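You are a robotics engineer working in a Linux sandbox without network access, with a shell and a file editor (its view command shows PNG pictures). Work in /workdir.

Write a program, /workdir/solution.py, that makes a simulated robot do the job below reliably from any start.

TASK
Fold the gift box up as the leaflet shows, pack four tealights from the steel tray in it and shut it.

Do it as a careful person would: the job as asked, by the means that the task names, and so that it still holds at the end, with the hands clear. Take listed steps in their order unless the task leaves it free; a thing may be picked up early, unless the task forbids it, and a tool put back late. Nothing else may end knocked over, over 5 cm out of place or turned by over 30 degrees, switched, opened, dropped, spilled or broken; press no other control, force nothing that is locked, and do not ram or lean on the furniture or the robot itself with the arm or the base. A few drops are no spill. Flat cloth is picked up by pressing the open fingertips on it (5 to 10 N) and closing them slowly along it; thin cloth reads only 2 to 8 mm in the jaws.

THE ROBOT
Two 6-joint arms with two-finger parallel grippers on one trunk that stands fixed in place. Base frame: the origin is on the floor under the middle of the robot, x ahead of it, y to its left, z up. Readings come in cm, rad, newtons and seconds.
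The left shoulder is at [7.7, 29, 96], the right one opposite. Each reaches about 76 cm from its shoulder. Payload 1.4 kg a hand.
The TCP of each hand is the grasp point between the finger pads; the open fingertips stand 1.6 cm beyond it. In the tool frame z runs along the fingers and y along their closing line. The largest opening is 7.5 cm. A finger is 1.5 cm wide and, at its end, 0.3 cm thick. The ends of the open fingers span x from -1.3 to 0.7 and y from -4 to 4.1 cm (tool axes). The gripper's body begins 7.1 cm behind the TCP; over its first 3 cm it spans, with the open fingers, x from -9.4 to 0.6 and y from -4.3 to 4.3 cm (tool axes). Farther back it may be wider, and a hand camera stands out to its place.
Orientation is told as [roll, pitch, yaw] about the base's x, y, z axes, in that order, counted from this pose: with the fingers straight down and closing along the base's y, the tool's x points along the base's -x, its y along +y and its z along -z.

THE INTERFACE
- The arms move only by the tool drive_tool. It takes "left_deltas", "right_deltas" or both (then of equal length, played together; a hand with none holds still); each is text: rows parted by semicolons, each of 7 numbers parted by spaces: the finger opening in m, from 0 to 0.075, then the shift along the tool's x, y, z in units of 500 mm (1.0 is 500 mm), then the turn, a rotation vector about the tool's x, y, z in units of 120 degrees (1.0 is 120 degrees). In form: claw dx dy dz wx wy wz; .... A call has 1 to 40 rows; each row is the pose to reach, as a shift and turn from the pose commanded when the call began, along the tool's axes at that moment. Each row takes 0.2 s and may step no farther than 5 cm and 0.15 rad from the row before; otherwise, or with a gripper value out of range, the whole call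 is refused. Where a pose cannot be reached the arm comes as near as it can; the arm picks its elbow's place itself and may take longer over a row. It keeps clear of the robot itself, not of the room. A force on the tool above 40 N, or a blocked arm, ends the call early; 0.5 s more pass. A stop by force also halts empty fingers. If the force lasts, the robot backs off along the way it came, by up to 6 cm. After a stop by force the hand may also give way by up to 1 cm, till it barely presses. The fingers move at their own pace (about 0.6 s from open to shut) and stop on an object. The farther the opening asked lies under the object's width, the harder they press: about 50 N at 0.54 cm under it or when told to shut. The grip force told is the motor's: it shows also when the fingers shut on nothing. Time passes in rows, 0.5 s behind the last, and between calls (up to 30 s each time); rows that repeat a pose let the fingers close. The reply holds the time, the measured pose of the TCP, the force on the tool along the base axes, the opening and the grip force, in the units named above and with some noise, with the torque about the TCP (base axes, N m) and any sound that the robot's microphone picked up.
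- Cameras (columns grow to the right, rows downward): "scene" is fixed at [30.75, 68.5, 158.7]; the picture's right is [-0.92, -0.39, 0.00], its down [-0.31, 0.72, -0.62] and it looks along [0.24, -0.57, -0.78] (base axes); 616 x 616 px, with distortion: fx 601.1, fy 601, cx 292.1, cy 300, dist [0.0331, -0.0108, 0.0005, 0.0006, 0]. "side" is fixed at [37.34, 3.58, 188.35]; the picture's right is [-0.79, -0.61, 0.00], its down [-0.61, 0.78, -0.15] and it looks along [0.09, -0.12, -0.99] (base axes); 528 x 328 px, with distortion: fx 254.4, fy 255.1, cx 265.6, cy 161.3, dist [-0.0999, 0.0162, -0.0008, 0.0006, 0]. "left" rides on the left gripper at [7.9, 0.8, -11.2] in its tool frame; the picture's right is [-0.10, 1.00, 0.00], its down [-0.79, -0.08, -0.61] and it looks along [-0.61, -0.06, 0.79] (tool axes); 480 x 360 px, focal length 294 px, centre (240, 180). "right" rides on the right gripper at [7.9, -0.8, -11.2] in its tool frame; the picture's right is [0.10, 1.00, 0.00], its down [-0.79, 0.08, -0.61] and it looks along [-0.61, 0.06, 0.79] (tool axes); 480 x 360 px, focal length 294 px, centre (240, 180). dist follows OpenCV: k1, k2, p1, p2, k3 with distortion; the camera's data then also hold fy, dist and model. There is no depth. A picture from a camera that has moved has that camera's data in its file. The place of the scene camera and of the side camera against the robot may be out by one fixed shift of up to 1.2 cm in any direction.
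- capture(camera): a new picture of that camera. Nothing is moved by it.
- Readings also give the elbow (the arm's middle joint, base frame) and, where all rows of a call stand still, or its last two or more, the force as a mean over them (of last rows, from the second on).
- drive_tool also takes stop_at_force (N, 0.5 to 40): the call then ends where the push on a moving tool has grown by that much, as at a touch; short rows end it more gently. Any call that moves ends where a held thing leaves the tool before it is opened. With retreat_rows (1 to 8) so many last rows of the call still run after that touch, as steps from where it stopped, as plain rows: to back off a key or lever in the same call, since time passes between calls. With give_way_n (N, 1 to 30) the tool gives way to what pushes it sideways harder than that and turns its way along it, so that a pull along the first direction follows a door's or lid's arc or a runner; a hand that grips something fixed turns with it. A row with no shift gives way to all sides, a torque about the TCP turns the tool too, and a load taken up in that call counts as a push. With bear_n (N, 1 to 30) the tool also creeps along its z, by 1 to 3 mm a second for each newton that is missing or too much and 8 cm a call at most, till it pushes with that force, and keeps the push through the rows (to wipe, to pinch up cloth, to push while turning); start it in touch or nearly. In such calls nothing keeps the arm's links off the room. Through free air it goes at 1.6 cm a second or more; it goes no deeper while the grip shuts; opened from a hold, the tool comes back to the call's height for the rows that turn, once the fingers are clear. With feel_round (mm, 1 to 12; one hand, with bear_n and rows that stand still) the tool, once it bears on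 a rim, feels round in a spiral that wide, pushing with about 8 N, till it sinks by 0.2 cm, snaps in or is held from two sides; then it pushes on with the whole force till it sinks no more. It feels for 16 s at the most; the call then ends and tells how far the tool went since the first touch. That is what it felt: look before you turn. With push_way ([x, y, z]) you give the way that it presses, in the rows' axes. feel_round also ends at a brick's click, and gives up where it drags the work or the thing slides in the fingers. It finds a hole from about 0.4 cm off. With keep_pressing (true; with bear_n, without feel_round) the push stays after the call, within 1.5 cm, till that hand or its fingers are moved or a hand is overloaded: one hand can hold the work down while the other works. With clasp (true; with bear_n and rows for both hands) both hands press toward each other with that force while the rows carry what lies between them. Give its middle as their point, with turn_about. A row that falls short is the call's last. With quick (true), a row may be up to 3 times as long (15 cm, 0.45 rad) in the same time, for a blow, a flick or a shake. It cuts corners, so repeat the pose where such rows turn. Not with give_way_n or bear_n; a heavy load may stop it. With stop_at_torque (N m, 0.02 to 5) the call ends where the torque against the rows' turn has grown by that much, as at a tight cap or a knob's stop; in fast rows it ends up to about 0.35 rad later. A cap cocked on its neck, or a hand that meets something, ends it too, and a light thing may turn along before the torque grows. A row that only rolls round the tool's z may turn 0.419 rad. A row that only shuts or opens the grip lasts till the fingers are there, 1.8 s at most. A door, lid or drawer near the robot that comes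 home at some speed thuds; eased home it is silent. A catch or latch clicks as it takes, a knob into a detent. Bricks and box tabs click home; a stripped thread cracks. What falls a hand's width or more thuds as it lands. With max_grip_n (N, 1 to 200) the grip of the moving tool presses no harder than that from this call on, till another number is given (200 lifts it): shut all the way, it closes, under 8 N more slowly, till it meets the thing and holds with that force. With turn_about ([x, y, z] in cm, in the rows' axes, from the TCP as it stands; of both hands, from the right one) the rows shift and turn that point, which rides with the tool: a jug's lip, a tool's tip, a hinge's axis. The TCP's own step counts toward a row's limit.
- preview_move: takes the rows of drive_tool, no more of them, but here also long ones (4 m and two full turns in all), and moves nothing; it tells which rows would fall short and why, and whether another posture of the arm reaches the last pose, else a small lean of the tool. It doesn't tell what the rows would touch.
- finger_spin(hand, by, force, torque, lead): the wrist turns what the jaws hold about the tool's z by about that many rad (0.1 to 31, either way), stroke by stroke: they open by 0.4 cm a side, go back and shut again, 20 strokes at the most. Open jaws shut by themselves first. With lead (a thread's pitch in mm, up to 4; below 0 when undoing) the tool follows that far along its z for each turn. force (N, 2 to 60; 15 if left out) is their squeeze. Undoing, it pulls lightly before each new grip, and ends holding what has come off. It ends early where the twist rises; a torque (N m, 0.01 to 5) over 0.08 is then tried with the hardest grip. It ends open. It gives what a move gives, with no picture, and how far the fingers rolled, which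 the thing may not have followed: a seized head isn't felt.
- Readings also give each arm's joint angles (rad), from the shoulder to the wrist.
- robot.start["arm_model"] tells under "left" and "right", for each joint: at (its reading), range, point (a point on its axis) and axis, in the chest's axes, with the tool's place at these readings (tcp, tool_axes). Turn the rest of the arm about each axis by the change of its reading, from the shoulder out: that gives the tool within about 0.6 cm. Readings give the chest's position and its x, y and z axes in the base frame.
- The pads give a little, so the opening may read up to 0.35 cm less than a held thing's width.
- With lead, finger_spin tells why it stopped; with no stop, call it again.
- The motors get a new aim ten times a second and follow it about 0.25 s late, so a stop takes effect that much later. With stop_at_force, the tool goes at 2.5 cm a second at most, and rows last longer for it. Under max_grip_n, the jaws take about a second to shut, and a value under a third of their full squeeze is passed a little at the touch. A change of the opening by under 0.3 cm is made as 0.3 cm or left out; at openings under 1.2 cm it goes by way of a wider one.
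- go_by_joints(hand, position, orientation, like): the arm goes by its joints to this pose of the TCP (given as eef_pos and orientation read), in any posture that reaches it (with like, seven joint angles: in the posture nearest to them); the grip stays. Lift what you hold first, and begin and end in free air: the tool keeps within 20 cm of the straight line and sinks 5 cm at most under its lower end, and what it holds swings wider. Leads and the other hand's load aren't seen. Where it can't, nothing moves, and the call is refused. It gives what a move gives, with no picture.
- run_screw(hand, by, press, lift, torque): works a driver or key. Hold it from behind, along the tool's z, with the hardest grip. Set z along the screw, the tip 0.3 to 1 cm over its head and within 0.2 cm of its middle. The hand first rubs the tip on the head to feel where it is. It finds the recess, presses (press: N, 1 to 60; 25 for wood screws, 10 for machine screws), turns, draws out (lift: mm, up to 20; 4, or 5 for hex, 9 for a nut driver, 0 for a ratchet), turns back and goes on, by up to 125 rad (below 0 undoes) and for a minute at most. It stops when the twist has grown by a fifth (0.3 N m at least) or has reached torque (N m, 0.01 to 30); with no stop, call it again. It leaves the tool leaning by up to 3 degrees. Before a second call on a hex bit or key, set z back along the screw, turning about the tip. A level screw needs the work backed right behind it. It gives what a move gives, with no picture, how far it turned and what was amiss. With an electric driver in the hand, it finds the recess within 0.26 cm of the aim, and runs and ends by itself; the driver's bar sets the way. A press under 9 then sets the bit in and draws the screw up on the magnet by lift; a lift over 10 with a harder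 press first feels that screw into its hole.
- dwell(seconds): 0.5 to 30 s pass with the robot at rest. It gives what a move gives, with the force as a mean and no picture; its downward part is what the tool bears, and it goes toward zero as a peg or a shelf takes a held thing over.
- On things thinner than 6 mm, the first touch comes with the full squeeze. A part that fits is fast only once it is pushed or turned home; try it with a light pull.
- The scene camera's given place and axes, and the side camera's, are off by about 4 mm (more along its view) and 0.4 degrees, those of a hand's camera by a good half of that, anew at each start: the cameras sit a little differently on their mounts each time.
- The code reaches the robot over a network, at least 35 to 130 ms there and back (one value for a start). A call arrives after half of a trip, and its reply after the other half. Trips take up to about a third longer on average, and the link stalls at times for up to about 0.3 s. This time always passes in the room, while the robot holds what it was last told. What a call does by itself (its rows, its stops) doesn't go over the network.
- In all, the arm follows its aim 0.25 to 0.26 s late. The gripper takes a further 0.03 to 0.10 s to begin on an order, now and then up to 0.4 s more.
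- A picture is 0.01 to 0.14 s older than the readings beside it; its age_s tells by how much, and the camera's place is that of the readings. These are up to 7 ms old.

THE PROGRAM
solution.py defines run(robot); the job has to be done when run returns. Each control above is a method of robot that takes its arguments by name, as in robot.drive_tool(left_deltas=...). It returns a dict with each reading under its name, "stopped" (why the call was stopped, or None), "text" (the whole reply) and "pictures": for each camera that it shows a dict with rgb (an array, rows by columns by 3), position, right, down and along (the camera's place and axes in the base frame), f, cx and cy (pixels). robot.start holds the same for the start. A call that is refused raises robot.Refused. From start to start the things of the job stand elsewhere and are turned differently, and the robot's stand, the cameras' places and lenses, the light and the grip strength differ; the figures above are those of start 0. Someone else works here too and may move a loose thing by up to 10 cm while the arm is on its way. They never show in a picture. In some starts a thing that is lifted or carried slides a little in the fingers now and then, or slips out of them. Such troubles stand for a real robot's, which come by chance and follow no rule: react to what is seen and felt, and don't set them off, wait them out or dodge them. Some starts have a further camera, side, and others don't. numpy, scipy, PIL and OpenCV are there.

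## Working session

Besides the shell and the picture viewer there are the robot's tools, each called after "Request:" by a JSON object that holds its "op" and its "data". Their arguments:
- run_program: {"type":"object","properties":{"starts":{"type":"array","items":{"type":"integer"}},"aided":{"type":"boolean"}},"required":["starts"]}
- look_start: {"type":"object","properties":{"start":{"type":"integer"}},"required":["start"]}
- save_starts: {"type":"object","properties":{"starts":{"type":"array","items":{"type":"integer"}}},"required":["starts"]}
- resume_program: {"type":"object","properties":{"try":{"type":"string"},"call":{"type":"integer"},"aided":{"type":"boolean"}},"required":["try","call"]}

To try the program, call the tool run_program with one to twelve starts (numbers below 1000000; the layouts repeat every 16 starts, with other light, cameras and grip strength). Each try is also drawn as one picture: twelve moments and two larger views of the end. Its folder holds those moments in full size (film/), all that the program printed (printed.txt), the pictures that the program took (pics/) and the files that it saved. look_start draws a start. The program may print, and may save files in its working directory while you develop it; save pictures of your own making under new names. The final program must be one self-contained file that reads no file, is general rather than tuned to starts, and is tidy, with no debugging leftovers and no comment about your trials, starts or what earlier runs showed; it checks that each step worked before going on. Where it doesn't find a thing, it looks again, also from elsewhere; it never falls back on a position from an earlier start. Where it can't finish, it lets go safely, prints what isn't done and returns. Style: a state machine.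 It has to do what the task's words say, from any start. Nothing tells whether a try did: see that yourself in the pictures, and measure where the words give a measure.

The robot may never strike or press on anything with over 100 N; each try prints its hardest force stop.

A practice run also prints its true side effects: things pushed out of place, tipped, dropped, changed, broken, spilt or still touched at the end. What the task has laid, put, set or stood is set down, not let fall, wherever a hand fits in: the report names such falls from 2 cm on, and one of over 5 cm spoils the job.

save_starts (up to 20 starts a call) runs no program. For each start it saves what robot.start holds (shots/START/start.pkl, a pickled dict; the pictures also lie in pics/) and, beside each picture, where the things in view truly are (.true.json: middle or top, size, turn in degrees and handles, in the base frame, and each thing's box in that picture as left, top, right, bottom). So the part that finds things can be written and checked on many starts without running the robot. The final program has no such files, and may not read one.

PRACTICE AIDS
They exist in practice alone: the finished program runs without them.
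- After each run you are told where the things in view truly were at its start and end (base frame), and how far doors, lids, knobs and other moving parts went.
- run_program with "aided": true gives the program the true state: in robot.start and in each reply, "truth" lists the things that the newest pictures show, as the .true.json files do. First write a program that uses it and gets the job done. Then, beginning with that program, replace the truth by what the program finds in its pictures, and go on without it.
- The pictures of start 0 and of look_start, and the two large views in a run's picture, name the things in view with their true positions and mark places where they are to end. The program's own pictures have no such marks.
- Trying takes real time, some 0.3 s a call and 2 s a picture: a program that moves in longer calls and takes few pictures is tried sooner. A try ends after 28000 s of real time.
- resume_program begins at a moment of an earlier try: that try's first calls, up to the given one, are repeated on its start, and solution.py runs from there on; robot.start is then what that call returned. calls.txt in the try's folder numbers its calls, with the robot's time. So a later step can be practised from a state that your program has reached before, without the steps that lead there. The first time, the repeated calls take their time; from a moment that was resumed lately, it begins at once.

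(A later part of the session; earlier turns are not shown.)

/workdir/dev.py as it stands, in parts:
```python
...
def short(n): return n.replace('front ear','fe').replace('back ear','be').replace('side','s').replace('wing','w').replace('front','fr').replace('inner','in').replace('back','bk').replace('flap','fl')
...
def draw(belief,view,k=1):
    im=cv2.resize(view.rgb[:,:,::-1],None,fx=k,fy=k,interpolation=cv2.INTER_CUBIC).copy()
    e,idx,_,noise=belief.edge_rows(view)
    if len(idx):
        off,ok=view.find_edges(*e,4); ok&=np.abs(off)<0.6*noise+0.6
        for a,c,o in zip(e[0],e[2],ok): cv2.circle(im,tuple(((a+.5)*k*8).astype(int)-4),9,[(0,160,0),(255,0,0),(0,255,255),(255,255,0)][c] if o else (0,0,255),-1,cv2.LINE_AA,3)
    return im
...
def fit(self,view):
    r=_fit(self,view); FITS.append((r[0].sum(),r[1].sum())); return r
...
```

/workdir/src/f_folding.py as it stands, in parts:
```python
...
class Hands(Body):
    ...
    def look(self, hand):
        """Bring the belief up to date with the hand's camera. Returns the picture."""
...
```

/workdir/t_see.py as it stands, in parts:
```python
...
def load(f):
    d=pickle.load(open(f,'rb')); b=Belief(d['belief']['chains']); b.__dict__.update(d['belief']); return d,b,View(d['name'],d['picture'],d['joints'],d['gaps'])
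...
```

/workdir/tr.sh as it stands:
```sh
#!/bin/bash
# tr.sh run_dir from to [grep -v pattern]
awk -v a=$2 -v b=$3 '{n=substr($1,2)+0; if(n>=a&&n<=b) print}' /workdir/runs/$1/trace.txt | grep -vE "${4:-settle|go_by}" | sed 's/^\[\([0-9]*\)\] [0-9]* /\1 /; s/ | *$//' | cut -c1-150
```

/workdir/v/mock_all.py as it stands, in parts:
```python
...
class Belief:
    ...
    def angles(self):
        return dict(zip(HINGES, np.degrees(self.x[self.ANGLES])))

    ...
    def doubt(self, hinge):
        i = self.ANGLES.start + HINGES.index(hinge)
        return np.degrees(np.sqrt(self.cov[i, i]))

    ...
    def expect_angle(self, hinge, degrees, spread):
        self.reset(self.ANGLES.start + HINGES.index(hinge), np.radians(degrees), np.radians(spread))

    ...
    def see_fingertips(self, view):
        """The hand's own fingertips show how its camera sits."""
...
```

Request:
{"op": "run_program", "data": {"starts": [2,5,8,11], "aided": true}}

```text
start 2: the program ran to its end; ended at 216 s after 117 calls; force stops 0; side effects: gift tray was pushed out of place; picture: runs/078_start2/film.png
truly, at the start (base frame, cm): gift box middle [32.5, 18.7, 74.1], turned 6.0 degrees; tealight middle [30.2, -35.4, 75.4], turned 116.0 degrees; gift box inside top [32.5, 18.9, 74.3], turned 6.0 degrees; tealight middle [38.9, -37.6, 75.4], turned 76.0 degrees; tealight middle [40.9, -29.6, 75.4], turned 96.0 degrees; tealight middle [32.2, -27.4, 75.4], turned 136.0 degrees; steel tray middle [35.5, -32.5, 74.6], turned -104.0 degrees; gift box inner wall middle [34.3, 2.3, 74.1], turned to 0.0 degrees (shut 90.0, open 0.0); gift box left front ear middle [23.3, 6.4, 74.1], turned to -0.0 degrees (shut 90.0, open 0.0); gift box wall top middle [34.0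, 5.0, 74.1], turned to -0.0 degrees (shut 90.0, open 0.0); gift box front wall middle [33.7, 7.7, 74.1], turned to -0.0 degrees (shut 90.0, open 0.0); gift box left side middle [22.0, 17.6, 74.1], turned to -0.0 degrees (shut 90.0, open 0.0); gift box right front ear middle [44.3, 8.7, 74.1], turned to -0.0 degrees (shut 90.0, open 0.0); gift box right side middle [43.0, 19.9, 74.1], turned to 0.0 degrees (shut 90.0, open 0.0); leaflet middle [61.3, 8.7, 87.3], turned -106.0 degrees; gift box left back ear middle [20.8, 28.5, 74.1], turned to 0.0 degrees (shut 90.0, open 0.0)
truly, at the end (base frame, cm): gift box middle [36.6, -5.0, 74.2], turned -1.0 degrees; tealight middle [34.3, -42.7, 75.4], turned 128.0 degrees; gift box inside top [36.6, -4.8, 74.3], turned -1.0 degrees; tealight middle [43.3, -43.1, 75.4], turned 88.0 degrees; tealight middle [43.6, -34.9, 75.4], turned 108.0 degrees; tealight middle [34.6, -34.5, 75.4], turned 148.0 degrees; gift box left side middle [28.2, -4.8, 76.6], turned to 85.0 degrees (shut 90.0, open 0.0); gift box left back ear middle [28.1, 6.2, 76.5], turned to -7.3 degrees (shut 90.0, open 0.0); gift box left front ear middle [27.6, -16.0, 76.5], turned to -7.0 degrees (shut 90.0, open 0.0); gift box back wall middle [36.8, 6.1, 74.1], turned to -0.0 degrees (shut 90.0, open 0.0); gift box front wall middle [36.4, -16.0, 74.2], turned to 0.1 degrees (shut 90.0, open 0.0); gift box wall top middle [36.3, -18.8, 74.2], turned to 0.0 degrees (shut 90.0, open 0.0); gift box right side middle [45.1, -5.1, 76.5], turned to 80.6 degrees (shut 90.0, open 0.0); gift box inner wall middle [36.3, -21.5, 74.2], turned to 0.0 degrees (shut 90.0, open 0.0); gift box right back ear middle [45.4, 5.9, 76.5], turned to -0.9 degrees (shut 90.0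, open 0.0); gift box right front ear middle [44.9, -16.4, 76.5], turned to -0.9 degrees (shut 90.0, open 0.0)
truly, parts that move: gift box inner wall turns from 90 (shut) to 0 (open) degrees: 0 at the start, 0 to 0 on the way, 0 at the end; gift box left front ear turns from 90 (shut) to 0 (open) degrees: -0 at the start, -22.9 to 1.1 on the way, -7 at the end; gift box wall top turns from 90 (shut) to 0 (open) degrees: -0 at the start, -0 to -0 on the way, 0 at the end; gift box front wall turns from 90 (shut) to 0 (open) degrees: -0 at the start, -0 to 0.8 on the way, 0.1 at the end; gift box left side turns from 90 (shut) to 0 (open) degrees: -0 at the start, -0 to 146.6 on the way, 85 at the end; gift box right front ear turns from 90 (shut) to 0 (open) degrees: -0 at the start, -8.7 to -0 on the way, -0.9 at the end; gift box right side turns from 90 (shut) to 0 (open) degrees: 0 at the start, 0 to 140.4 on the way, 80.6 at the end; gift box left back ear turns from 90 (shut) to 0 (open) degrees: 0 at the start, -23.2 to 0.9 on the way, -7.3 at the end

start 5: the program ran to its end; ended at 185 s after 111 calls; force stops 0; side effects: gift tray was pushed out of place; gift is still touched; gift left side is still touched; picture: runs/078_start5/film.png
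truly, at the start (base frame, cm): gift box middle [29.9, 38.0, 74.1], turned -162.0 degrees; tealight middle [34.6, -19.3, 75.4], turned 21.0 degrees; gift box inside top [29.9, 37.8, 74.3], turned -162.0 degrees; tealight middle [42.3, -16.4, 75.4], turned 41.0 degrees; tealight middle [39.1, -8.0, 75.4], turned 81.0 degrees; tealight middle [31.4, -10.9, 75.4], turned 61.0 degrees; steel tray middle [36.9, -13.6, 74.6], turned -159.0 degrees; gift box lid flap middle [39.9, 7.9, 74.1], turned to 0.0 degrees (shut 90.0, open 0.0); gift box right lid wing middle [27.8, 14.2, 74.1], turned to 0.0 degrees (shut 90.0, open 0.0); gift box right back ear middle [23.4, 24.2, 74.1], turned to 0.0 degrees (shut 90.0, open 0.0); gift box back wall middle [33.4, 27.5, 74.1], turned to -0.0 degrees (shut 90.0, open 0.0); gift box lid middle [36.7, 17.5, 74.1], turned to 0.0 degrees (shut 90.0, open 0.0); gift box right side middle [19.9, 34.7, 74.1], turned to 0.0 degrees (shut 90.0, open 0.0); gift box left lid wing middle [45.9, 20.2, 74.1], turned to 0.0 degrees (shut 90.0, open 0.0); gift box left back ear middle [43.4, 30.9, 74.1], turned to 0.0 degrees (shut 90.0, open 0.0); gift box left side middle [39.9, 41.4, 74.1], turned to 0.0 degrees (shut 90.0, open 0.0)
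truly, at the end (base frame, cm): gift box middle [18.2, 32.8, 74.4], turned -157.0 degrees; tealight middle [36.5, -44.8, 75.4], turned -1.0 degrees; gift box inside top [18.3, 32.6, 74.6], turned -157.0 degrees; tealight middle [44.7, -45.0, 75.4], turned 19.0 degrees; tealight middle [44.9, -35.9, 75.4], turned 59.0 degrees; tealight middle [36.6, -35.7, 75.4], turned 39.0 degrees; gift box left side middle [25.2, 35.8, 77.4], turned to 98.5 degrees (shut 90.0, open 0.0); gift box left front ear middle [20.8, 46.2, 77.0], turned to -0.0 degrees (shut 90.0, open 0.0); gift box left back ear middle [29.5, 25.7, 77.7], turned to 0.0 degrees (shut 90.0, open 0.0); gift box front wall middle [13.9, 43.0, 74.1], turned to 0.0 degrees (shut 90.0, open 0.0); gift box back wall middle [22.6, 22.6, 74.8], turned to 0.0 degrees (shut 90.0, open 0.0); gift box wall top middle [12.8, 45.5, 74.0], turned to -0.0 degrees (shut 90.0, open 0.0); gift box inner wall middle [11.8, 48.0, 73.9], turned to -0.0 degrees (shut 90.0, open 0.0); gift box right side middle [8.5, 28.6, 73.7], turned to 0.0 degrees (shut 90.0, open 0.0); gift box right front ear middle [4.2, 39.0, 73.3], turned to -0.1 degrees (shut 90.0, open 0.0); gift box right back ear middle [12.9, 18.5, 74.0], turned to 0.7 degrees (shut 90.0, open 0.0)
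truly, parts that move: gift box lid flap turns from 90 (shut) to 0 (open) degrees: 0 at the start, 0 to 0 on the way, 0 at the end; gift box right lid wing turns from 90 (shut) to 0 (open) degrees: 0 at the start, 0 to 0 on the way, 0 at the end; gift box right back ear turns from 90 (shut) to 0 (open) degrees: 0 at the start, 0 to 0.7 on the way, 0.7 at the end; gift box back wall turns from 90 (shut) to 0 (open) degrees: -0 at the start, -0 to 0.6 on the way, 0 at the end; gift box lid turns from 90 (shut) to 0 (open) degrees: 0 at the start, 0 to 0 on the way, 0 at the end; gift box right side turns from 90 (shut) to 0 (open) degrees: 0 at the start, 0 to 0 on the way, 0 at the end; gift box left lid wing turns from 90 (shut) to 0 (open) degrees: 0 at the start, 0 to 0.1 on the way, 0.1 at the end; gift box left back ear turns from 90 (shut) to 0 (open) degrees: 0 at the start, 0 to 0 on the way, 0 at the end

start 8: the program ran to its end; ended at 291 s after 176 calls; force stops 1, the hardest at 40 N; side effects: gift tray was pushed out of place; picture: runs/078_start8/film.png
truly, at the start (base frame, cm): gift box middle [49.7, 36.2, 74.1], turned -156.0 degrees; tealight middle [48.1, -16.2, 75.4], turned 110.0 degrees; gift box inside top [49.8, 36.0, 74.3], turned -156.0 degrees; tealight middle [42.8, -22.4, 75.4], turned 90.0 degrees; tealight middle [49.7, -28.2, 75.4], turned 50.0 degrees; tealight middle [55.0, -22.0, 75.4], turned 70.0 degrees; steel tray middle [48.9, -22.2, 74.6], turned -130.0 degrees; gift box right back ear middle [44.5, 21.8, 74.1], turned to 0.0 degrees (shut 90.0, open 0.0); gift box right lid wing middle [49.7, 12.2, 74.1], turned to 0.0 degrees (shut 90.0, open 0.0); gift box right side middle [40.0, 31.9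, 74.1], turned to -0.0 degrees (shut 90.0, open 0.0); gift box back wall middle [54.1, 26.0, 74.1], turned to -0.0 degrees (shut 90.0, open 0.0); gift box lid middle [58.4, 16.3, 74.1], turned to 0.0 degrees (shut 90.0, open 0.0); gift box right front ear middle [35.6, 42.2, 74.1], turned to -0.0 degrees (shut 90.0, open 0.0); gift box lid flap middle [62.4, 7.1, 74.1], turned to 0.0 degrees (shut 90.0, open 0.0)
truly, at the end (base frame, cm): gift box middle [43.4, 22.4, 74.2], turned 178.0 degrees; tealight middle [40.8, -35.7, 75.4], turned 150.0 degrees; gift box inside top [43.4, 22.3, 74.3], turned 178.0 degrees; tealight middle [40.6, -44.4, 75.4], turned 130.0 degrees; tealight middle [49.7, -44.5, 75.4], turned 90.0 degrees; tealight middle [49.7, -36.3, 75.4], turned 109.0 degrees; gift box left side middle [54.0, 22.1, 74.2], turned to 0.0 degrees (shut 90.0, open 0.0); gift box left back ear middle [53.6, 11.1, 74.2], turned to 0.4 degrees (shut 90.0, open 0.0); gift box left front ear middle [54.3, 33.3, 74.2], turned to 0.2 degrees (shut 90.0, open 0.0); gift box front wall middle [43.8, 33.5, 74.2], turned to 0.0 degrees (shut 90.0, open 0.0); gift box back wall middle [43.1, 11.4, 74.1], turned to -0.0 degrees (shut 90.0, open 0.0); gift box wall top middle [43.9, 36.2, 74.2], turned to -0.0 degrees (shut 90.0, open 0.0); gift box right side middle [34.2, 22.7, 76.3], turned to 63.5 degrees (shut 90.0, open 0.0); gift box inner wall middle [44.0, 38.9, 74.2], turned to 0.0 degrees (shut 90.0, open 0.0); gift box right back ear middle [33.9, 11.7, 76.3], turned to -0.0 degrees (shut 90.0, open 0.0); gift box right front ear middle [34.6, 34.0, 76.3], turned to 0.2 degrees (shut 90.0, open 0.0)
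truly, parts that move: gift box right back ear turns from 90 (shut) to 0 (open) degrees: 0 at the start, 0 to 0 on the way, -0 at the end; gift box right lid wing turns from 90 (shut) to 0 (open) degrees: 0 at the start, 0 to 0 on the way, 0 at the end; gift box right side turns from 90 (shut) to 0 (open) degrees: -0 at the start, -0 to 112.7 on the way, 63.5 at the end; gift box back wall turns from 90 (shut) to 0 (open) degrees: -0 at the start, -0.1 to 0.1 on the way, -0 at the end; gift box lid turns from 90 (shut) to 0 (open) degrees: 0 at the start, 0 to 0.4 on the way, 0 at the end; gift box right front ear turns from 90 (shut) to 0 (open) degrees: -0 at the start, -0 to 0.3 on the way, 0.2 at the end; gift box lid flap turns from 90 (shut) to 0 (open) degrees: 0 at the start, 0 to 0 on the way, 0 at the end; gift box front wall turns from 90 (shut) to 0 (open) degrees: -0 at the start, -0 to 0.2 on the way, 0 at the end

start 11: the program ran to its end; ended at 238 s after 151 calls; force stops 0; side effects: gift tray was pushed out of place; picture: runs/078_start11/film.png
truly, at the start (base frame, cm): gift box middle [43.1, 37.1, 74.1], turned 164.0 degrees; tealight middle [35.3, -7.2, 75.4], turned -141.0 degrees; gift box inside top [43.1, 37.0, 74.3], turned 164.0 degrees; tealight middle [28.9, -12.4, 75.4], turned -121.0 degrees; tealight middle [34.6, -19.4, 75.4], turned -81.0 degrees; tealight middle [41.0, -14.2, 75.4], turned -101.0 degrees; gift box lid middle [37.3, 16.3, 74.1], turned to 0.0 degrees (shut 90.0, open 0.0); gift box right lid wing middle [28.0, 18.6, 74.1], turned to 0.0 degrees (shut 90.0, open 0.0); steel tray middle [35.0, -13.3, 74.6], turned 39.0 degrees; gift box back wall middle [40.1, 26.5, 74.1], turned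 to -0.0 degrees (shut 90.0, open 0.0); gift box right back ear middle [30.0, 29.4, 74.1], turned to 0.0 degrees (shut 90.0, open 0.0); gift box lid flap middle [34.6, 6.6, 74.1], turned to 0.0 degrees (shut 90.0, open 0.0); gift box left lid wing middle [46.4, 13.4, 74.1], turned to 0.0 degrees (shut 90.0, open 0.0); gift box left back ear middle [50.3, 23.7, 74.1], turned to 0.0 degrees (shut 90.0, open 0.0); gift box right side middle [33.0, 40.0, 74.1], turned to 0.0 degrees (shut 90.0, open 0.0); gift box left side middle [53.3, 34.3, 74.1], turned to 0.0 degrees (shut 90.0, open 0.0)
truly, at the end (base frame, cm): gift box middle [40.2, 38.6, 74.2], turned 168.0 degrees; tealight middle [43.6, -35.9, 75.4], turned 180.0 degrees; gift box inside top [40.2, 38.4, 74.3], turned 168.0 degrees; tealight middle [35.4, -35.8, 75.4], turned -160.0 degrees; tealight middle [35.4, -44.9, 75.4], turned -120.0 degrees; tealight middle [43.6, -44.9, 75.4], turned -140.0 degrees; gift box right side middle [29.9, 40.8, 74.4], turned to 6.5 degrees (shut 90.0, open 0.0); gift box right front ear middle [32.3, 51.8, 74.4], turned to 0.0 degrees (shut 90.0, open 0.0); gift box front wall middle [42.6, 49.4, 74.2], turned to 0.3 degrees (shut 90.0, open 0.0); gift box wall top middle [43.1, 52.1, 74.2], turned to -0.0 degrees (shut 90.0, open 0.0); gift box right back ear middle [27.6, 30.0, 74.4], turned to 0.0 degrees (shut 90.0, open 0.0); gift box inner wall middle [43.7, 54.8, 74.2], turned to -0.0 degrees (shut 90.0, open 0.0); gift box back wall middle [37.9, 27.8, 74.2], turned to -0.0 degrees (shut 90.0, open 0.0); gift box left side middle [50.6, 36.4, 74.2], turned to 0.1 degrees (shut 90.0, open 0.0); gift box left front ear middle [52.9, 47.4, 74.2], turned to 0.0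 degrees (shut 90.0, open 0.0); gift box left back ear middle [48.2, 25.6, 74.2], turned to 0.1 degrees (shut 90.0, open 0.0)
truly, parts that move: gift box lid turns from 90 (shut) to 0 (open) degrees: 0 at the start, 0 to 0 on the way, 0 at the end; gift box right lid wing turns from 90 (shut) to 0 (open) degrees: 0 at the start, 0 to 0 on the way, 0 at the end; gift box back wall turns from 90 (shut) to 0 (open) degrees: -0 at the start, -0 to -0 on the way, -0 at the end; gift box right back ear turns from 90 (shut) to 0 (open) degrees: 0 at the start, 0 to 0 on the way, 0 at the end; gift box lid flap turns from 90 (shut) to 0 (open) degrees: 0 at the start, 0 to 0 on the way, 0 at the end; gift box left lid wing turns from 90 (shut) to 0 (open) degrees: 0 at the start, 0 to 0 on the way, 0 at the end; gift box left back ear turns from 90 (shut) to 0 (open) degrees: 0 at the start, 0 to 0.1 on the way, 0.1 at the end; gift box right side turns from 90 (shut) to 0 (open) degrees: 0 at the start, 0 to 7.2 on the way, 6.5 at the end
```

```bash
cd /workdir && python lg.py 078 raise_first
```

```text
##### 078_start2
==raise_first_side 27: 42 s+=5(6); 52 s+=12(12); 58 s+=13~8(81)*; 65 s+=1~8(81)*; 75 s+=87(81)* fe+=-6(-1);
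==raise_far_side 75:
==raise_near_side 75: 79 carry s+=89(81)* fe+=-7(-1)*; 86 carry s+=88(81)* fe+=-7(-1)*; 89 fe+=-7(-1)*; 91 fe+=-7(-1)*; 101 s+=87(81)* fe+=-7(-1)* s-=17(16); 109 s+=87(81)* fe+=-7(-1)* s-=69(67); 117 s+=87(81)* fe+=-7(-1)* s-=83(85) fe-=0(-7)* be-=-0(-7)*;
END fold_front_ears call 117 t 216 real 417 bk=-0 fr=0 in=0 be-=-7 fe-=-7 w-=0 s-=85 lid=0 fl=-0 be+=-1 fe+=-1 w+=0 s+=81 rim=0 | 36.6 -5.0 -1
##### 078_start5
==raise_first_side 26: 50 s-=5(3); 68 s-=10(8); 75 LOST box 3.1 2.5 -5 z0.1;
TROUBLE Lost the box is not where it was in raise_first_side/raise_side/fold_up 81 <genexpr> s-=5(7);
==raise_first_side 83: 97 s-=11(12);
   [102]/scoop !! ['stopped in row 10 (left hand): the held thing left the tool'];
   [103]/scoop !! ['stopped in row 1 (left hand): the held thing left the tool']; 107 s-=38(38);
   [111]/scoop !! ['stopped in row 7 (left hand): the arm was blocked'];
TROUBLE Stopped
END raise_first_side call 111 t 185 real 329 bk=0 fr=0 in=-0 be-=0 fe-=-0 w-=0 s-=98 lid=0 fl=0 be+=1 fe+=-0 w+=0 s+=0 rim=-0 | 18.2 32.8 -157 tilt 5
##### 078_start8
==raise_first_side 27: 52 s+=6(4); 71 s+=13(13); 79 s+=66(64);
==raise_far_side 79:
   [112]/nick !! ['stopped in row 6 (left hand): the force on the tool passed its limit at 40 N'];
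TROUBLE Stopped
==raise_far_side 114: 116 s-=4~4(0);
TROUBLE Failed the side- does not stay up in raise_far_side/raise_side/fold_up
END raise_far_side call 176 t 290 real 493 bk=-0 fr=0 in=0 be-=0 fe-=0 w-=0 s-=0 lid=0 fl=0 be+=-0 fe+=0 w+=0 s+=64 rim=-0 | 43.4 22.4 178
##### 078_start11
==raise_first_side 26:
TROUBLE Failed the side+ does not stay up in raise_first_side/raise_side/fold_up
==raise_first_side 90: 103 s+=6(4);
TROUBLE Failed the side+ does not stay up in raise_first_side/raise_side/fold_up
END raise_first_side call 151 t 238 real 395 bk=-0 fr=0 in=-0 be-=0 fe-=0 w-=0 s-=0 lid=0 fl=0 be+=0 fe+=0 w+=0 s+=6 rim=-0 | 40.2 38.6 168
```

```bash
cd /workdir; ./tr.sh 078_start11 30 62 'settle|go_by|release'; echo; ./tr.sh 078_start5 30 111 'settle|go_by|release|approach|survey'
```

```text
30 raise_side/fold_up l 9.4,0.4,8.5 err 0.3,0.4,0.0 g7.5 N0 F1
32 nick l 10.2,0.5,1.2 err 0.5,0.5,-0.0 g7.5 N0 F2
36 nick l 9.9,0.2,-0.0 err 0.2,0.2,0.1 g7.5 N0 F7
37 nick l 10.1,0.1,-0.1 err 0.2,0.1,-0.0 g7.5 N0 F18
38 nick l 10.4,0.1,-0.2 err 0.5,0.1,-0.1 g5.6 N9 F17 |  | 42.9 37.3 165
39 nick l 9.0,0.2,1.3 err -0.5,0.2,-0.3 g4.0 N0 F18 |  | 42.8 37.3 165
42 nick l 10.2,0.4,1.3 err 0.5,0.4,0.1 g7.5 N0 F3
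45 nick l 9.9,0.2,-0.0 err 0.2,0.2,0.1 g7.5 N0 F5
46 nick l 10.1,0.1,-0.1 err 0.2,0.1,0.0 g7.5 N0 F14
47 nick l 10.5,0.0,-0.2 err 0.6,0.0,-0.1 g5.5 N7 F16 |  | 42.5 37.4 165
48 nick l 9.3,0.2,1.4 err -0.3,0.2,-0.1 g4.1 N0 F19 |  | 42.5 37.5 165
51 nick l 10.4,0.4,1.1 err 0.7,0.4,-0.2 g7.2 N0 F3
55 nick l 9.9,0.2,0.0 err 0.2,0.2,0.1 g7.2 N0 F5
56 nick l 10.0,0.0,-0.2 err 0.2,0.0,-0.1 g7.5 N0 F20
57 nick l 10.3,0.0,-0.2 err 0.5,0.0,-0.1 g5.7 N10 F15 |  | 42.2 37.6 165
58 nick l 9.0,0.1,1.4 err -0.5,0.1,-0.2 g4.2 N0 F19 |  | 42.1 37.6 165
61 nick l 10.2,0.5,1.1 err 0.4,0.5,-0.1 g7.3 N0 F2

30 raise_side/fold_up l -8.7,0.3,8.5 err 0.4,0.3,0.0 g7.5 N0 F3
32 nick l -9.5,0.0,1.2 err 0.2,0.0,-0.0 g7.5 N0 F5
36 nick l -10.0,-0.0,0.1 err -0.3,-0.0,0.1 g7.5 N0 F2
37 nick l -9.6,-0.0,-0.4 err 0.4,-0.0,-0.3 g7.5 N0 F16
38 nick l -9.9,-0.0,-0.3 err 0.1,-0.0,-0.2 g5.7 N7 F16 |  | 30.1 38.1 -162
39 nick l -8.2,-0.3,0.9 err 0.6,-0.3,-0.9 g4.2 N0 F16 |  | 30.0 38.1 -162
42 nick l -9.5,0.1,1.1 err 0.2,0.1,-0.1 g7.5 N0 F4
45 nick l -9.8,0.0,0.0 err -0.1,0.0,0.1 g7.5 N0 F6
46 nick l -9.5,-0.1,-0.3 err 0.3,-0.1,-0.2 g7.5 N0 F18
47 nick l -9.8,-0.2,-0.3 err 0.0,-0.2,-0.2 g6.2 N10 F16 |  | 30.7 38.4 -162
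48 nick l -7.6,-0.6,0.9 err 1.0,-0.6,-1.1 g3.9 N0 F17 | s-=3
51 nick l -9.6,-0.1,1.2 err 0.1,-0.1,-0.0 g7.3 N0 F4
53 nick l -9.7,0.0,0.0 err 0.0,0.0,0.1 g7.3 N0 F3
54 nick l -9.4,0.1,-0.5 err 0.2,0.1,-0.4 g7.2 N0 F18
55 nick l -9.6,0.1,-0.4 err -0.0,0.1,-0.3 g6.5 N13 F15 |  | 31.2 38.6 -163
56 nick l -7.5,-0.3,1.1 err 0.9,-0.3,-0.9 g4.0 N0 F16 | s-=8 | 31.1 38.5 -163
59 nick l -9.5,-0.2,0.8 err 0.3,-0.2,-0.4 g7.2 N0 F4
63 nick l -9.6,-0.1,-0.0 err 0.2,-0.1,0.1 g7.5 N0 F8
64 nick l -9.3,0.1,-0.4 err 0.2,0.1,-0.3 g7.5 N0 F16
65 nick l -9.4,-0.1,-0.4 err 0.1,-0.1,-0.4 g6.7 N12 F15
66 nick l -7.4,-0.4,1.0 err 0.7,-0.4,-1.0 g3.9 N0 F17 |  | 30.9 38.4 -163
69 scoop l -10.2,0.0,1.5 err 0.2,0.0,-0.3 g7.2 N0 F2
71 scoop l -5.5,0.5,2.2 err 2.7,0.5,-1.9 g0.0 N31 F5 | s-=7 | 25.0 36.0 -160
72 scoop l -2.1,-0.5,0.4 err 3.3,-0.5,-2.5 g0.0 N31 F5 |  | 25.8 36.1 -158
73 scoop/wait dwell |  | 25.9 36.1 -158
74 scoop l -9.7,0.3,8.7 err -0.6,0.3,0.2 g7.2 N0 F2
76 recover/let_go l -9.6,0.3,8.7 err 0.2,0.1,0.0 g7.2 N0 F3
77 let_go/rise l -10.0,0.3,11.0 err -0.2,0.0,0.0 g7.2 N0 F2
87 raise_side/fold_up l -8.6,-0.2,8.5 err 0.6,-0.2,-0.0 g7.2 N0 F3
89 nick l -9.4,-0.1,1.2 err 0.3,-0.1,-0.0 g7.2 N0 F4
92 nick l -9.5,0.1,-0.1 err 0.2,0.1,-0.0 g7.2 N0 F3
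93 nick l -9.3,-0.1,-0.4 err 0.1,-0.1,-0.4 g7.2 N0 F13
94 nick l -9.2,0.0,-0.5 err 0.2,0.0,-0.4 g6.2 N13 F14 |  | 26.1 36.2 -158
95 nick l -7.7,-0.3,0.7 err 0.8,-0.3,-0.7 g3.9 N0 F19 | s-=12 | 25.4 35.8 -158
98 scoop l -10.0,-0.1,1.9 err 0.4,-0.1,0.0 g7.2 N0 F2
101 scoop l -5.4,0.1,3.3 err 2.8,0.1,-0.8 g0.5 N51 F5 | s-=60 | 21.1 34.6 -159
102 scoop l -4.7,-0.4,2.8 err 1.5,-0.4,-0.7 g0.0 N36 F2 | s-=38 | 20.3 34.1 -158
103 scoop l -4.7,-0.4,2.8 err 1.5,-0.4,-0.7 g0.0 N36 F1
104 scoop l -4.6,-0.5,2.8 err 1.6,-0.5,-0.7 g0.0 N36 F2
105 scoop/wait dwell
106 scoop l -10.0,0.3,8.9 err -0.8,0.3,0.4 g7.3 N0 F2
108 scoop l -9.4,-0.2,3.9 err 0.5,-0.2,-0.1 g6.3 N0 F4
110 scoop l -5.4,0.2,1.2 err 2.8,0.2,-0.7 g0.2 N51 F4 | s-=79 | 18.3 32.8 -157 tilt 5
111 scoop l -5.5,0.1,1.1 err 2.1,0.1,-0.7 g0.2 N51 F5 | s-=98 | 18.2 32.8 -157 tilt 5
```

```bash
cd /workdir && ./tr.sh 078_start2 30 58 'settle|go_by|release'; echo; ./tr.sh 078_start8 92 135 'settle|go_by|release|approach'
```

```text
31 raise_side/fold_up l 8.9,0.0,8.6 err -0.3,0.0,0.1 g7.5 N0 F1
33 nick l 9.4,-0.0,1.1 err -0.3,-0.0,-0.1 g7.5 N0 F5
37 nick l 9.8,-0.1,0.2 err 0.1,-0.1,0.2 g7.5 N0 F3
38 nick l 9.7,-0.1,-0.0 err -0.1,-0.1,0.1 g7.5 N0 F21
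39 nick l 9.9,-0.2,0.0 err 0.1,-0.2,0.1 g6.2 N7 F20 |  | 32.8 18.7 6
40 nick l 8.1,0.0,1.6 err -0.6,0.0,-0.7 g4.1 N0 F22 | s+=6
43 nick l 9.5,-0.0,1.2 err -0.2,-0.0,0.0 g7.3 N0 F5
46 nick l 9.7,-0.1,0.1 err -0.0,-0.1,0.2 g7.3 N0 F3 |  | 32.8 18.7 6
47 nick l 9.7,-0.2,-0.1 err 0.1,-0.2,-0.0 g7.5 N0 F21
48 nick l 9.8,-0.3,-0.1 err 0.2,-0.3,-0.1 g6.9 N6 F18 |  | 32.9 18.7 7
49 nick l 9.8,-0.2,-0.1 err 0.2,-0.2,-0.1 g6.9 N6 F18
50 nick l 7.9,-0.1,1.6 err -0.6,-0.1,-0.8 g4.0 N0 F20 | s+=12 | 32.4 18.6 6
53 scoop l 10.1,0.1,2.1 err -0.2,0.1,0.1 g7.2 N0 F4
54 scoop l 8.7,-0.3,3.6 err 0.5,-0.3,-0.3 g0.5 N45 F8 | s+=71 | 31.6 18.6 5
55 scoop l 5.2,-0.1,2.6 err -0.1,-0.1,0.1 g0.2 N55 F11 | be+=-5 fe+=-5 s+=140 | 32.6 18.6 6
56 scoop/wait dwell | be+=-9 fe+=-9 s+=140
57 scoop l 9.9,-0.4,8.8 err 0.7,-0.4,0.3 g7.3 N0 F2 | be+=-1 fe+=-1 s+=81 | 33.5 18.5 6

93 raise_side/fold_up l -8.8,-0.1,8.8 err 0.4,-0.1,0.3 g7.5 N0 F2
95 nick l -9.3,0.1,1.4 err 0.4,0.1,0.2 g7.5 N0 F7
99 nick l -9.6,-0.0,0.2 err 0.1,-0.0,0.3 g7.5 N0 F7
100 nick l -9.7,0.0,-0.2 err -0.0,0.0,-0.1 g7.5 N0 F19
101 nick l -9.8,0.0,-0.3 err -0.1,0.0,-0.2 g6.2 N8 F18 |  | 41.5 22.5 -180
102 nick l -7.7,-0.1,1.1 err 0.8,-0.1,-0.9 g3.9 N0 F21 |  | 41.6 22.5 -180
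105 nick l -8.6,-0.4,1.5 err 1.1,-0.4,0.3 g7.3 N0 F7
109 nick l -9.5,0.0,-0.1 err 0.2,0.0,0.0 g7.3 N0 F3
110 nick l -9.3,0.1,-0.3 err 0.0,0.1,-0.2 g7.5 N0 F17
111 nick l -9.4,0.1,-0.3 err -0.1,0.1,-0.2 g7.0 N7 F17
112 nick l -9.7,-0.0,0.3 err -1.6,-0.0,-1.9 g6.6 N0 F4 |  | 41.6 22.5 -180
113 recover/let_go l -9.9,0.0,0.5 err -0.2,0.0,0.2 g7.5 N0 F5 |  | 41.5 22.5 -180
114 let_go/rise l -10.0,-0.0,10.5 err -0.3,0.0,-0.5 g7.5 N0 F1
117 raise_side/fold_up l -8.8,-0.1,8.8 err 0.3,-0.1,0.3 g7.5 N0 F2
119 nick l -9.7,-0.1,1.6 err 0.0,-0.1,0.4 g7.5 N0 F7
121 nick l -9.8,0.0,0.4 err -0.0,0.0,0.4 g7.5 N0 F2
122 nick l -9.6,0.0,-0.3 err 0.1,0.0,-0.2 g7.4 N0 F18
123 nick l -9.8,0.1,-0.3 err -0.1,0.1,-0.2 g5.8 N6 F18 |  | 41.7 22.5 -180
124 nick l -9.9,0.0,-0.3 err -0.1,0.0,-0.2 g5.8 N7 F18
125 nick l -8.3,0.1,1.2 err 0.4,0.1,-0.6 g4.1 N0 F19 |  | 41.6 22.4 -180
128 nick l -9.7,-0.0,1.5 err 0.0,-0.0,0.3 g7.5 N0 F8
132 nick l -9.8,-0.0,0.3 err -0.0,-0.0,0.4 g7.5 N0 F2
133 nick l -9.6,0.1,-0.2 err 0.2,0.1,-0.1 g7.5 N0 F20
134 nick l -9.9,0.1,-0.3 err -0.1,0.1,-0.2 g5.8 N6 F18 |  | 41.9 22.4 180
135 nick l -8.3,0.1,1.1 err 0.5,0.1,-0.6 g4.1 N0 F19 |  | 41.8 22.4 180
```

```bash
cd /workdir && sed -n '/def see(/,$p' src/d_belief.py; cat t_see.py; python t_see.py -a -d runs/078_start2/looks/058.pkl
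```

```text
    def see(self, view):
        """Take in a picture, fitting it from one guess after the other until one convinces.
        Returns whether the box was recognised; if not, the picture changes nothing."""
        if view.name in HANDS:
            self.see_fingertips(view)
        prior, fits = (self.x, self.cov), []
        for moved, guess in product((False, True), self.guesses):
            self.x, self.cov = prior[0].copy(), prior[1].copy()
            for hinge, degrees in guess.items():
                self.expect_angle(hinge, degrees, 8)
            if moved:
                self.expect_box(self.search([view], 14, 28), 1.0, 3)
            agree, due = self.fit(view)
            doubtful = MOVES_WITH[:, [HINGES.index(hinge) for hinge in guess]].any(1)
            share = agree.sum() / max(due.sum(), 25)
            fits.append((agree.sum() - 0.6 * due.sum() - 8 * moved, share, self.x, self.cov))
            if share > 0.85 and agree[doubtful].sum() >= 0.8 * due[doubtful].sum():
                break
        _, share, self.x, self.cov = max(fits, key=lambda fit: fit[0])
        if share < 0.6:
            self.x, self.cov = prior
        elif all(self.doubt(hinge) < 6 for hinge in list(self.guesses[0])[:1]):
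            self.guesses = [{}]
        return share >= 0.6


# Spheres that cover the hand: x, y, z from the fingertips, and a radius.
HAND_SPHERES = np.array([
    (-0.5, 0, -1, 1.3), (-1.5, 0, -3.5, 2.5), (-2, 0, -7, 3.5), (-6.5, 0, -7, 3.5),
    (-2, 3, -9, 3), (-2, -3, -9, 3), (-7, 3, -9, 3), (-7, -3, -9, 3),
    (-4.4, 0, -13, 3.5), (-4.4, 0, -17, 3.8), (2, 0, -12.8, 1.2), (5, 0, -12.8, 1.2),
    (7.9, 0, -12.8, 2.2)])


def arm_spheres(chain, q):
    tip, points, _ = chain.forward(q)
    links = [a + (b - a) * share for a, b in zip(points[1:4], points[2:5])
             for share in np.linspace(0, 1, 6)]
    return (np.vstack([apply(tip, HAND_SPHERES[:, :3]), links]),
            np.r_[HAND_SPHERES[:, 3], np.full(len(links), 4.5)])
"""Replay saved looks: t_see.py [-d] files"""
import dev; from dev import *
def load(f):
    d=pickle.load(open(f,'rb')); b=Belief(d['belief']['chains']); b.__dict__.update(d['belief']); return d,b,View(d['name'],d['picture'],d['joints'],d['gaps'])
if __name__=='__main__':
    files=[a for a in sys.argv[1:] if a[0]!='-']; bad=0; errs=[]; t0=time.process_time(); nf=0
    for f in files:
        d,b,v=load(f); dev.FITS.clear(); before=b.angles; G=list(b.guesses[0]); ok=b.see(v); best=max(dev.FITS,key=lambda f:f[0]-.6*f[1]); nf+=len(dev.FITS)
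        line=compare(b,d['now'],d['box'],{h:(a if h not in G else 999) for h,a in before.items()},lambda h:h in d['fresh'])
        errs+=[b.angles[h]-d['now'][h] for h in G if h in d['fresh'] and h not in('rim','inner')]
        flag='*' in line or not ok; bad+=flag
        tag=f.split('start')[1].replace('/looks/','_')[:-4]
        if flag or '-a' in sys.argv: print(f[5:8],tag,d['where'].split('/')[-2],d['name'][:2],'%d/%d x%d'%(*best,len(dev.FITS)),'' if ok else 'LOST',line)
        if '-d' in sys.argv: cv2.imwrite('v/see_%s.png'%tag,draw(b,v))
    print(len(files),'looks',bad,'flagged; angle rms %.1f'%np.sqrt(np.mean(np.square(errs or [0]))),'fits',nf,'cpu %.0f'%(time.process_time()-t0))
078 2_058 fold_up le 83/79 x14  box 0.3 0.2 2 z-0.2 | s+=13~8(81)*
1 looks 1 flagged; angle rms 68.5 fits 14 cpu 2
```

View /workdir/runs/078_start2/looks/058.jpg

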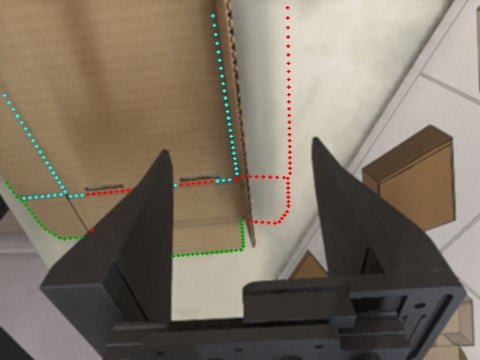

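```bash
cd /workdir && sed -n '/def see_fingertips/,/def see(/p' src/d_belief.py; sed -n '/^class View/,/def find_tealights/p' src/c_pictures.py
```

```text
    def see_fingertips(self, view):
        """The hand's own fingertips show how its camera sits."""
        half = view.gaps[view.name] / 2
        for y in ([0.0] if half < 0.05 else [-half - 0.17, half + 0.17] if half > 2 else []):
            tip = self.chains[view.name].tip(view.joints[view.name])
            corner = apply(tip, [0.62, y, -0.1])
            mount = self.x[self.MOUNTS[view.name]]

            def pixel(m):
                return view.project(view.told @ pose(rotation(m[3:]), m[:3]), corner)

            found = view.find_fingertip(pixel(mount))
            if found is not None:
                jacobian = np.zeros((2, len(self.x)))
                jacobian[:, self.MOUNTS[view.name]] = np.transpose(
                    [(pixel(mount + 1e-3 * e) - pixel(mount)) / 1e-3 for e in np.eye(6)])
                self.measure(jacobian, found - pixel(mount), 1.5)

    def hidden(self, view, camera, points):
        """Which points lie behind an arm that does not carry the camera."""
        hidden = np.zeros(points.shape[:-1], bool)
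        sight = points - camera[:3, 3]
        for hand in HANDS:
            if hand == view.name:
                continue
            centres, radii = arm_spheres(self.chains[hand], view.joints[hand] + self.offsets(hand))
            centres = centres - camera[:3, 3]
            for centre, radius in zip(centres, radii):
                share = np.clip((sight @ centre) / (sight ** 2).sum(-1), 0, 1)
                hidden |= ((sight * share[..., None] - centre) ** 2).sum(-1) < radius ** 2
        return hidden

    def edge_rows(self, view):
        """The edges that should show, with how each unknown would move them in the picture."""
        camera, camera_twists = self.camera(view)
        poses = self.poses()
        edges = view.card_edges(camera, poses)
        clear = ~self.hidden(view, camera, edges[0])
        points, pixels, normals, index, kinds, scales = (a[clear] for a in edges)
        slope = np.stack([((view.project(camera, points + 0.01 * e) - pixels) * normals).sum(1)
                          for e in np.eye(3)], 1) / 0.01
        lever = np.c_[slope, np.cross(points, slope)]
        jacobian = -lever @ camera_twists.T
        jacobian[:, :4] = lever @ twists_at(np.eye(3), self.box[:3, 3])[[0, 1, 5, 2]].T
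        axes = np.array([poses[h][:3, :3] @ PANELS[h].axis for h in HINGES])
        pivots = np.array([apply(poses[h], PANELS[h].pivot) for h in HINGES])
        jacobian[:, self.ANGLES] = lever @ np.c_[np.cross(pivots, axes), axes].T * MOVES_WITH[index]
        noise = np.hypot(1.0, 0.15 * scales) * np.choose(kinds, (1, 1.5, 1, 1.5))
        return (pixels, normals, kinds, scales), index, jacobian, noise

    def fit(self, view):
        """Fit the card's edges in a picture. Returns, per panel, the edge points that agree
        with the fit and those that a right fit would find."""
        self.reset(self.JITTER, 0, self.JITTER_SPREAD)
        prior, information, cov = self.x.copy(), np.linalg.inv(self.cov), self.cov
        for widest in (45, 32, 22, 15, 10, 7, 5, 4):
            edges, index, jacobian, noise = self.edge_rows(view)
            if len(index) < 6:
                self.x = prior
                return np.zeros((2, len(NAMES)))
            doubt = np.sqrt(((jacobian @ self.cov) * jacobian).sum(1))
            reach = int(np.clip(3 * np.percentile(doubt, 90), 4, widest))
            offsets, found = view.find_edges(*edges, reach)
            found &= np.abs(offsets) < 3 * doubt + 3
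            width = np.minimum(3 * doubt + 3, reach)
            step = np.zeros(len(prior))
            for share in (1, 0.6, 0.4, 0.3):
                miss = offsets - jacobian @ step
                weight = (found / (1 + (miss / (share * width)) ** 2) ** 2
                          / np.maximum(noise, width / 3) ** 2)
                cov = np.linalg.inv(information + jacobian.T @ (jacobian * weight[:, None]))
                step = cov @ (jacobian.T @ (weight * offsets) - information @ (self.x - prior))
            self.x += step
        self.cov = (cov + cov.T) / 2
        agree = found & (np.abs(offsets - jacobian @ step) < 0.6 * noise + 0.6)
        return (np.bincount(index, agree, len(NAMES)),
                np.bincount(index, np.choose(edges[2], (0.85, 0.35, 0.85, 0.5)), len(NAMES)))

    def search(self, views, reach, turn):
        """Where the box's silhouette fits the pictures best, within that reach and turn."""
        box, poses, pairs = self.box, self.poses(), []
        grid = level_grid(box[:2, 3], 40 + reach, self.table)
        for view in views:
            camera = self.camera(view)[0]
            tones, shown = view.chart(camera, grid)
            shown[shown] = ~self.hidden(view, camera, grid[shown])
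            pale = tones[..., 2] > view.card[2] - 0.4
            chart = np.where(view.is_card(tones), 1.0, -1.0 * pale) * shown
            rays = [apply(poses[name], panel.corners) - camera[:3, 3] for name, panel in PANELS.items()]
            inside = stencil([camera[:2, 3] - box[:2, 3] + ray[:, :2] * (self.table - camera[2, 3])
                              / np.minimum(ray[:, 2:], -1) for ray in rays], 40)
            around = cv2.dilate(inside, np.ones((13, 13), np.uint8)) - inside
            pairs.append((chart, inside - 2 * around))
        offset, turned, _ = best_match(pairs, np.arange(-turn, turn + 1, 4))
        return pose(rz(turned) @ box[:3, :3], box[:3, 3] + [*offset, 0])

    def see(self, view):
class View:
    """A picture with its lens, and the arm readings that go with it."""

    def __init__(self, name, picture, joints, gaps):
        self.name, self.joints, self.gaps = name, joints, gaps
        self.rgb = picture["rgb"]
        axes = np.c_[picture["right"], picture["down"], picture["along"]]
        self.told = pose(Rotation.from_matrix(axes).as_matrix(), picture["position"])
        self.focal = np.array([picture["f"], picture.get("fy", picture["f"])])
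        self.centre = np.array([picture["cx"], picture["cy"]]) - 0.5
        self.dist = picture.get("dist")
        light = np.log(cv2.GaussianBlur(self.rgb.astype(np.float32), (0, 0), 0.7) + 8)
        # Red over blue, red over green and brightness, all as logarithms.
        self.tones = np.dstack([light[..., 0] - light[..., 2], light[..., 0] - light[..., 1],
                                light.mean(-1)])
        self.card = self.card_tone()

    def card_tone(self):
        tones = self.tones.reshape(-1, 3)[::7]
        warm, red, bright = tones.T
        brown = (warm > 0.25) & (warm < 0.85) & (red > 0.08) & (red < 0.33) & (bright > 4.3)
        if brown.sum() < 30:
            return np.array([0.48, 0.18, 5.0])
        tone = np.array([np.percentile(warm[brown], 70, method="nearest"), 0, 0])
        for _ in range(3):
            tone = np.median(tones[brown & (np.abs(warm - tone[0]) < 0.09)], 0)
        return tone

    def is_card(self, tones):
        warm, red, bright = np.moveaxis(tones - self.card, -1, 0)
        return (warm > -0.15) & (warm < 0.35) & (np.abs(red - 0.02) < 0.11) & (bright > -1.3)

    def is_finger(self, tones):
        warm, _, bright = np.moveaxis(tones - self.card, -1, 0)
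        return (bright < -0.55) & (warm < -0.15)

    def distortion(self, xy):
        k1, k2, p1, p2, k3 = self.dist
        x, y = xy[..., 0], xy[..., 1]
        r = np.minimum(x * x + y * y, 3.0)
        gain = k1 * r + k2 * r ** 2 + k3 * r ** 3
        return np.stack([x * gain + 2 * p1 * x * y + p2 * (r + 2 * x * x),
                         y * gain + p1 * (r + 2 * y * y) + 2 * p2 * x * y], -1)

    def project(self, camera, points):
        local = apply(inverse(camera), points)
        xy = local[..., :2] / np.maximum(local[..., 2:], 1e-3)
        if self.dist is not None:
            xy = xy + self.distortion(xy)
        return np.where(local[..., 2:] > 1, xy * self.focal + self.centre, -1e4)

    def rays(self, camera, pixels):
        seen = xy = (np.asarray(pixels, float) - self.centre) / self.focal
        if self.dist is not None:
            for _ in range(8):
                xy = seen - self.distortion(xy)
        return xy @ camera[:3, :2].T + camera[:3, 2]

    def inside(self, pixels, margin=4):
        size = np.array(self.rgb.shape[1::-1])
        return ((pixels > margin) & (pixels < size - 1 - margin)).all(-1)

    def sample(self, pixels):
        pixels = pixels.astype(np.float32)
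        return cv2.remap(self.tones, pixels[..., 0], pixels[..., 1], cv2.INTER_LINEAR,
                         borderMode=cv2.BORDER_REPLICATE)

    def chart(self, camera, grid):
        """The tones at a grid of points, and which of those lie in the picture."""
        pixels = self.project(camera, grid)
        return self.sample(pixels), self.inside(pixels)

    def card_edges(self, camera, poses):
        """The card's edges and creases that should show: points, pixels, outward normals in the
        picture, panel indices, kinds, and pixels per cm."""
        parts = [(apply(poses[name], panel.samples), panel.tangents @ poses[name][:3, :3].T,
                  np.tile(poses[name][:3, 2], (len(panel.samples), 1)), panel.on_crease,
                  np.full(len(panel.samples), i)) for i, (name, panel) in enumerate(PANELS.items())]
        parts = [np.concatenate(part) for part in zip(*parts)]
        shown = self.inside(self.project(camera, parts[0]), 6)
        points, tangents, faces, creased, index = (part[shown] for part in parts)
        sight, outward = points - camera[:3, 3], np.cross(tangents, faces)
        scales = self.focal[0] / (sight @ camera[:3, 2])
        facing = -(sight * outward).sum(1) / np.linalg.norm(np.cross(sight, tangents), axis=1)
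        from_above = (sight * faces).sum(1) < 0
        cut = ~creased & (facing * CARD * scales > 1.6)
        height = np.select([cut, creased & from_above], [0.5, 1], from_above != (facing > 0))
        points = points + faces * CARD * height[:, None]
        pixels = self.project(camera, points)
        along = self.project(camera, points + 0.05 * tangents) - pixels
        along /= np.linalg.norm(along, axis=1)[:, None] + 1e-9
        normals = np.c_[-along[:, 1], along[:, 0]] * np.where(from_above, 1, -1)[:, None]
        steps = np.array([np.where(cut, 0, np.where(creased, -0.3 * scales, -1)),
                          np.full(len(cut), 2.5), np.full(len(cut), 5.0)])
        probes = (pixels + steps[..., None] * normals).reshape(-1, 2)
        hit, depth = (a.reshape(3, -1) for a in first_hits(poses, camera[:3, 3], self.rays(camera, probes)))
        kinds = np.select([
            (hit[0] != index) | (depth[0] < self.focal[0] / scales - 1.5),
            cut & (hit[1] != PARENTS[index]) & ((hit[2] < 0) | (depth[2] > depth[0] + 0.6) | (hit[2] == index)),
            (hit[1] < 0) & (hit[2] < 0),
            (hit[1] >= 0) & (hit[2] >= 0) & (depth[1] > depth[0] + 2),
            creased & from_above & (hit[2] == PARENTS[index]) & (scales > 6) & ~np.isin(index, TWIN_CREASES)],
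            [-1, CUT, FREE, BACKED, CREASE], -1)
        keep = kinds >= 0
        keep[keep] = ~self.is_finger(self.sample((pixels - 3 * normals)[None, keep])[0]) if keep.any() else []
        return [a[keep] for a in (points, pixels, normals, index, kinds, scales)]

    def find_edges(self, pixels, normals, kinds, scales, reach):
        """How far along its normal each edge is found, and whether it is found."""
        steps = np.arange(-reach - 12, reach + 12.01, 0.5)
        lines = pixels[:, None] + steps[:, None] * normals[:, None]
        along = (np.c_[-normals[:, 1], normals[:, 0]] * np.clip(0.15 * scales, 0.75, 3)[:, None])[:, None]
        tones = sum(self.sample(lines + k * along) for k in (-2, -1, 0, 1, 2)) / 5
        rows, middle = np.arange(len(pixels))[:, None], np.arange(24, len(steps) - 24)

        def at(offset):
            return tones[rows, middle + np.round(2 * np.reshape(offset, (-1, 1))).astype(int)]

        near, far, change = (at(-3) + at(-2)) / 2, (at(3) + at(2)) / 2, at(1) - at(-1)
        onto_table = (self.is_card(near) & (near[..., 0] - far[..., 0] > 0.1)
                      & (far[..., 2] > self.card[2] - 0.7))
        width = np.clip(np.where(kinds == CUT, 0.27, 0.45) * scales, 2.5, 12)
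        before, after = at(-width), at(width)
        dip = (np.minimum(before, after) - (at(-width / 3) + at(0) + at(width / 3)) / 3)[..., 2]
        score = np.choose(kinds[:, None], [
            onto_table * (np.maximum(change[..., 2], -0.5 * change[..., 2]) + 0.5 * (near - far)[..., 0]
                          - 0.3 * change[..., 0]),
            (self.is_card(near) & self.is_card(far)) * np.abs(change[..., 2]) * 1.4,
            (self.is_card(before) | self.is_card(after)) * dip * 0.7,
            (self.is_card(before) & self.is_card(after) & (dip < 0.3)) * dip * 3])
        steps = steps[middle]
        best = np.argmax(score * (1 - 0.4 * (steps / reach) ** 2), 1)
        peak = np.clip(best, 1, len(steps) - 2)
        a, b, c = (score[rows[:, 0], peak + k] for k in (-1, 0, 1))
        fine = np.clip(0.5 * (c - a) / np.maximum(2 * b - a - c, 1e-6), -0.5, 0.5)
        return steps[peak] + 0.5 * fine, (best == peak) & (b > 0.1)

    def on_level(self, camera, pixels, height):
        """Where the pixels' rays meet a level plane."""
        rays = self.rays(camera, pixels)
        return camera[:3, 3] + rays * (height - camera[2, 3]) / np.minimum(rays[..., 2:], -0.05)

    def find_tealights(self, camera, height):
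```

```bash
cd /workdir && cat > t_fits.py <<'EOF'
"""t_fits.py look.pkl : every guess's fit"""
from t_see import *
d,b,v=load(sys.argv[1]); G=list(b.guesses[0]); ims=[]
if v.name in HANDS: b.see_fingertips(v)
prior=(b.x.copy(),b.cov.copy())
for g in b.guesses+[{h:d['now'][h] for h in G}]:
    b.x,b.cov=prior[0].copy(),prior[1].copy()
    for h,a in g.items(): b.expect_angle(h,a,8)
    ag,due=b.fit(v); print({short(h):round(a) for h,a in g.items()},'->',[round(b.angles[h]) for h in G],'~%.0f'%b.doubt(G[0]),'%d/%d score %.0f'%(ag.sum(),due.sum(),ag.sum()-.6*due.sum()),'dx',(b.x[:3]-prior[0][:3]).round(2),' '.join('%s:%d/%d'%(short(n),a,u) for n,a,u in zip(NAMES,ag,due) if u>2))
    ims.append(draw(b,v))
cv2.imwrite('v/fits.png',np.hstack([ims[0],ims[-1]]))
EOF
python t_fits.py runs/078_start2/looks/058.pkl
```

```text
{'s+': 70} -> [85] ~2 76/89 score 23 dx [0.42 0.02 0.03] fr:6/11 in:19/16 s+:7/21 fe+:0/10 s-:22/12 fe-:22/16
{'s+': 12} -> [13] ~8 98/110 score 32 dx [0.46 0.02 0.02] fr:6/11 in:23/19 s+:24/32 fe+:0/17 s-:23/13 fe-:22/16
{'s+': 0} -> [1] ~8 97/109 score 31 dx [0.44 0.02 0.02] fr:6/11 in:23/19 s+:24/31 fe+:0/17 s-:23/13 fe-:21/16
{'s+': 25} -> [26] ~8 97/109 score 31 dx [0.48 0.02 0.02] fr:6/11 in:22/18 s+:24/32 fe+:0/17 s-:23/13 fe-:22/16
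{'s+': 50} -> [75] ~2 84/96 score 26 dx [0.48 0.02 0.02] fr:7/11 in:20/16 s+:9/23 fe+:3/14 s-:23/13 fe-:22/16
{'s+': 75} -> [84] ~2 75/88 score 22 dx [0.43 0.02 0.02] fr:6/11 in:18/15 s+:6/21 fe+:1/10 s-:23/13 fe-:21/16
{'s+': 100} -> [79] ~2 84/94 score 27 dx [0.69 0.05 0.01] fr:7/11 in:20/16 s+:8/23 fe+:4/12 s-:23/13 fe-:22/16
{'s+': 81} -> [84] ~2 85/78 score 38 dx [0.49 0.   0.02] fr:7/11 in:15/12 s+:18/13 fe+:0/10 s-:23/13 fe-:22/16
```

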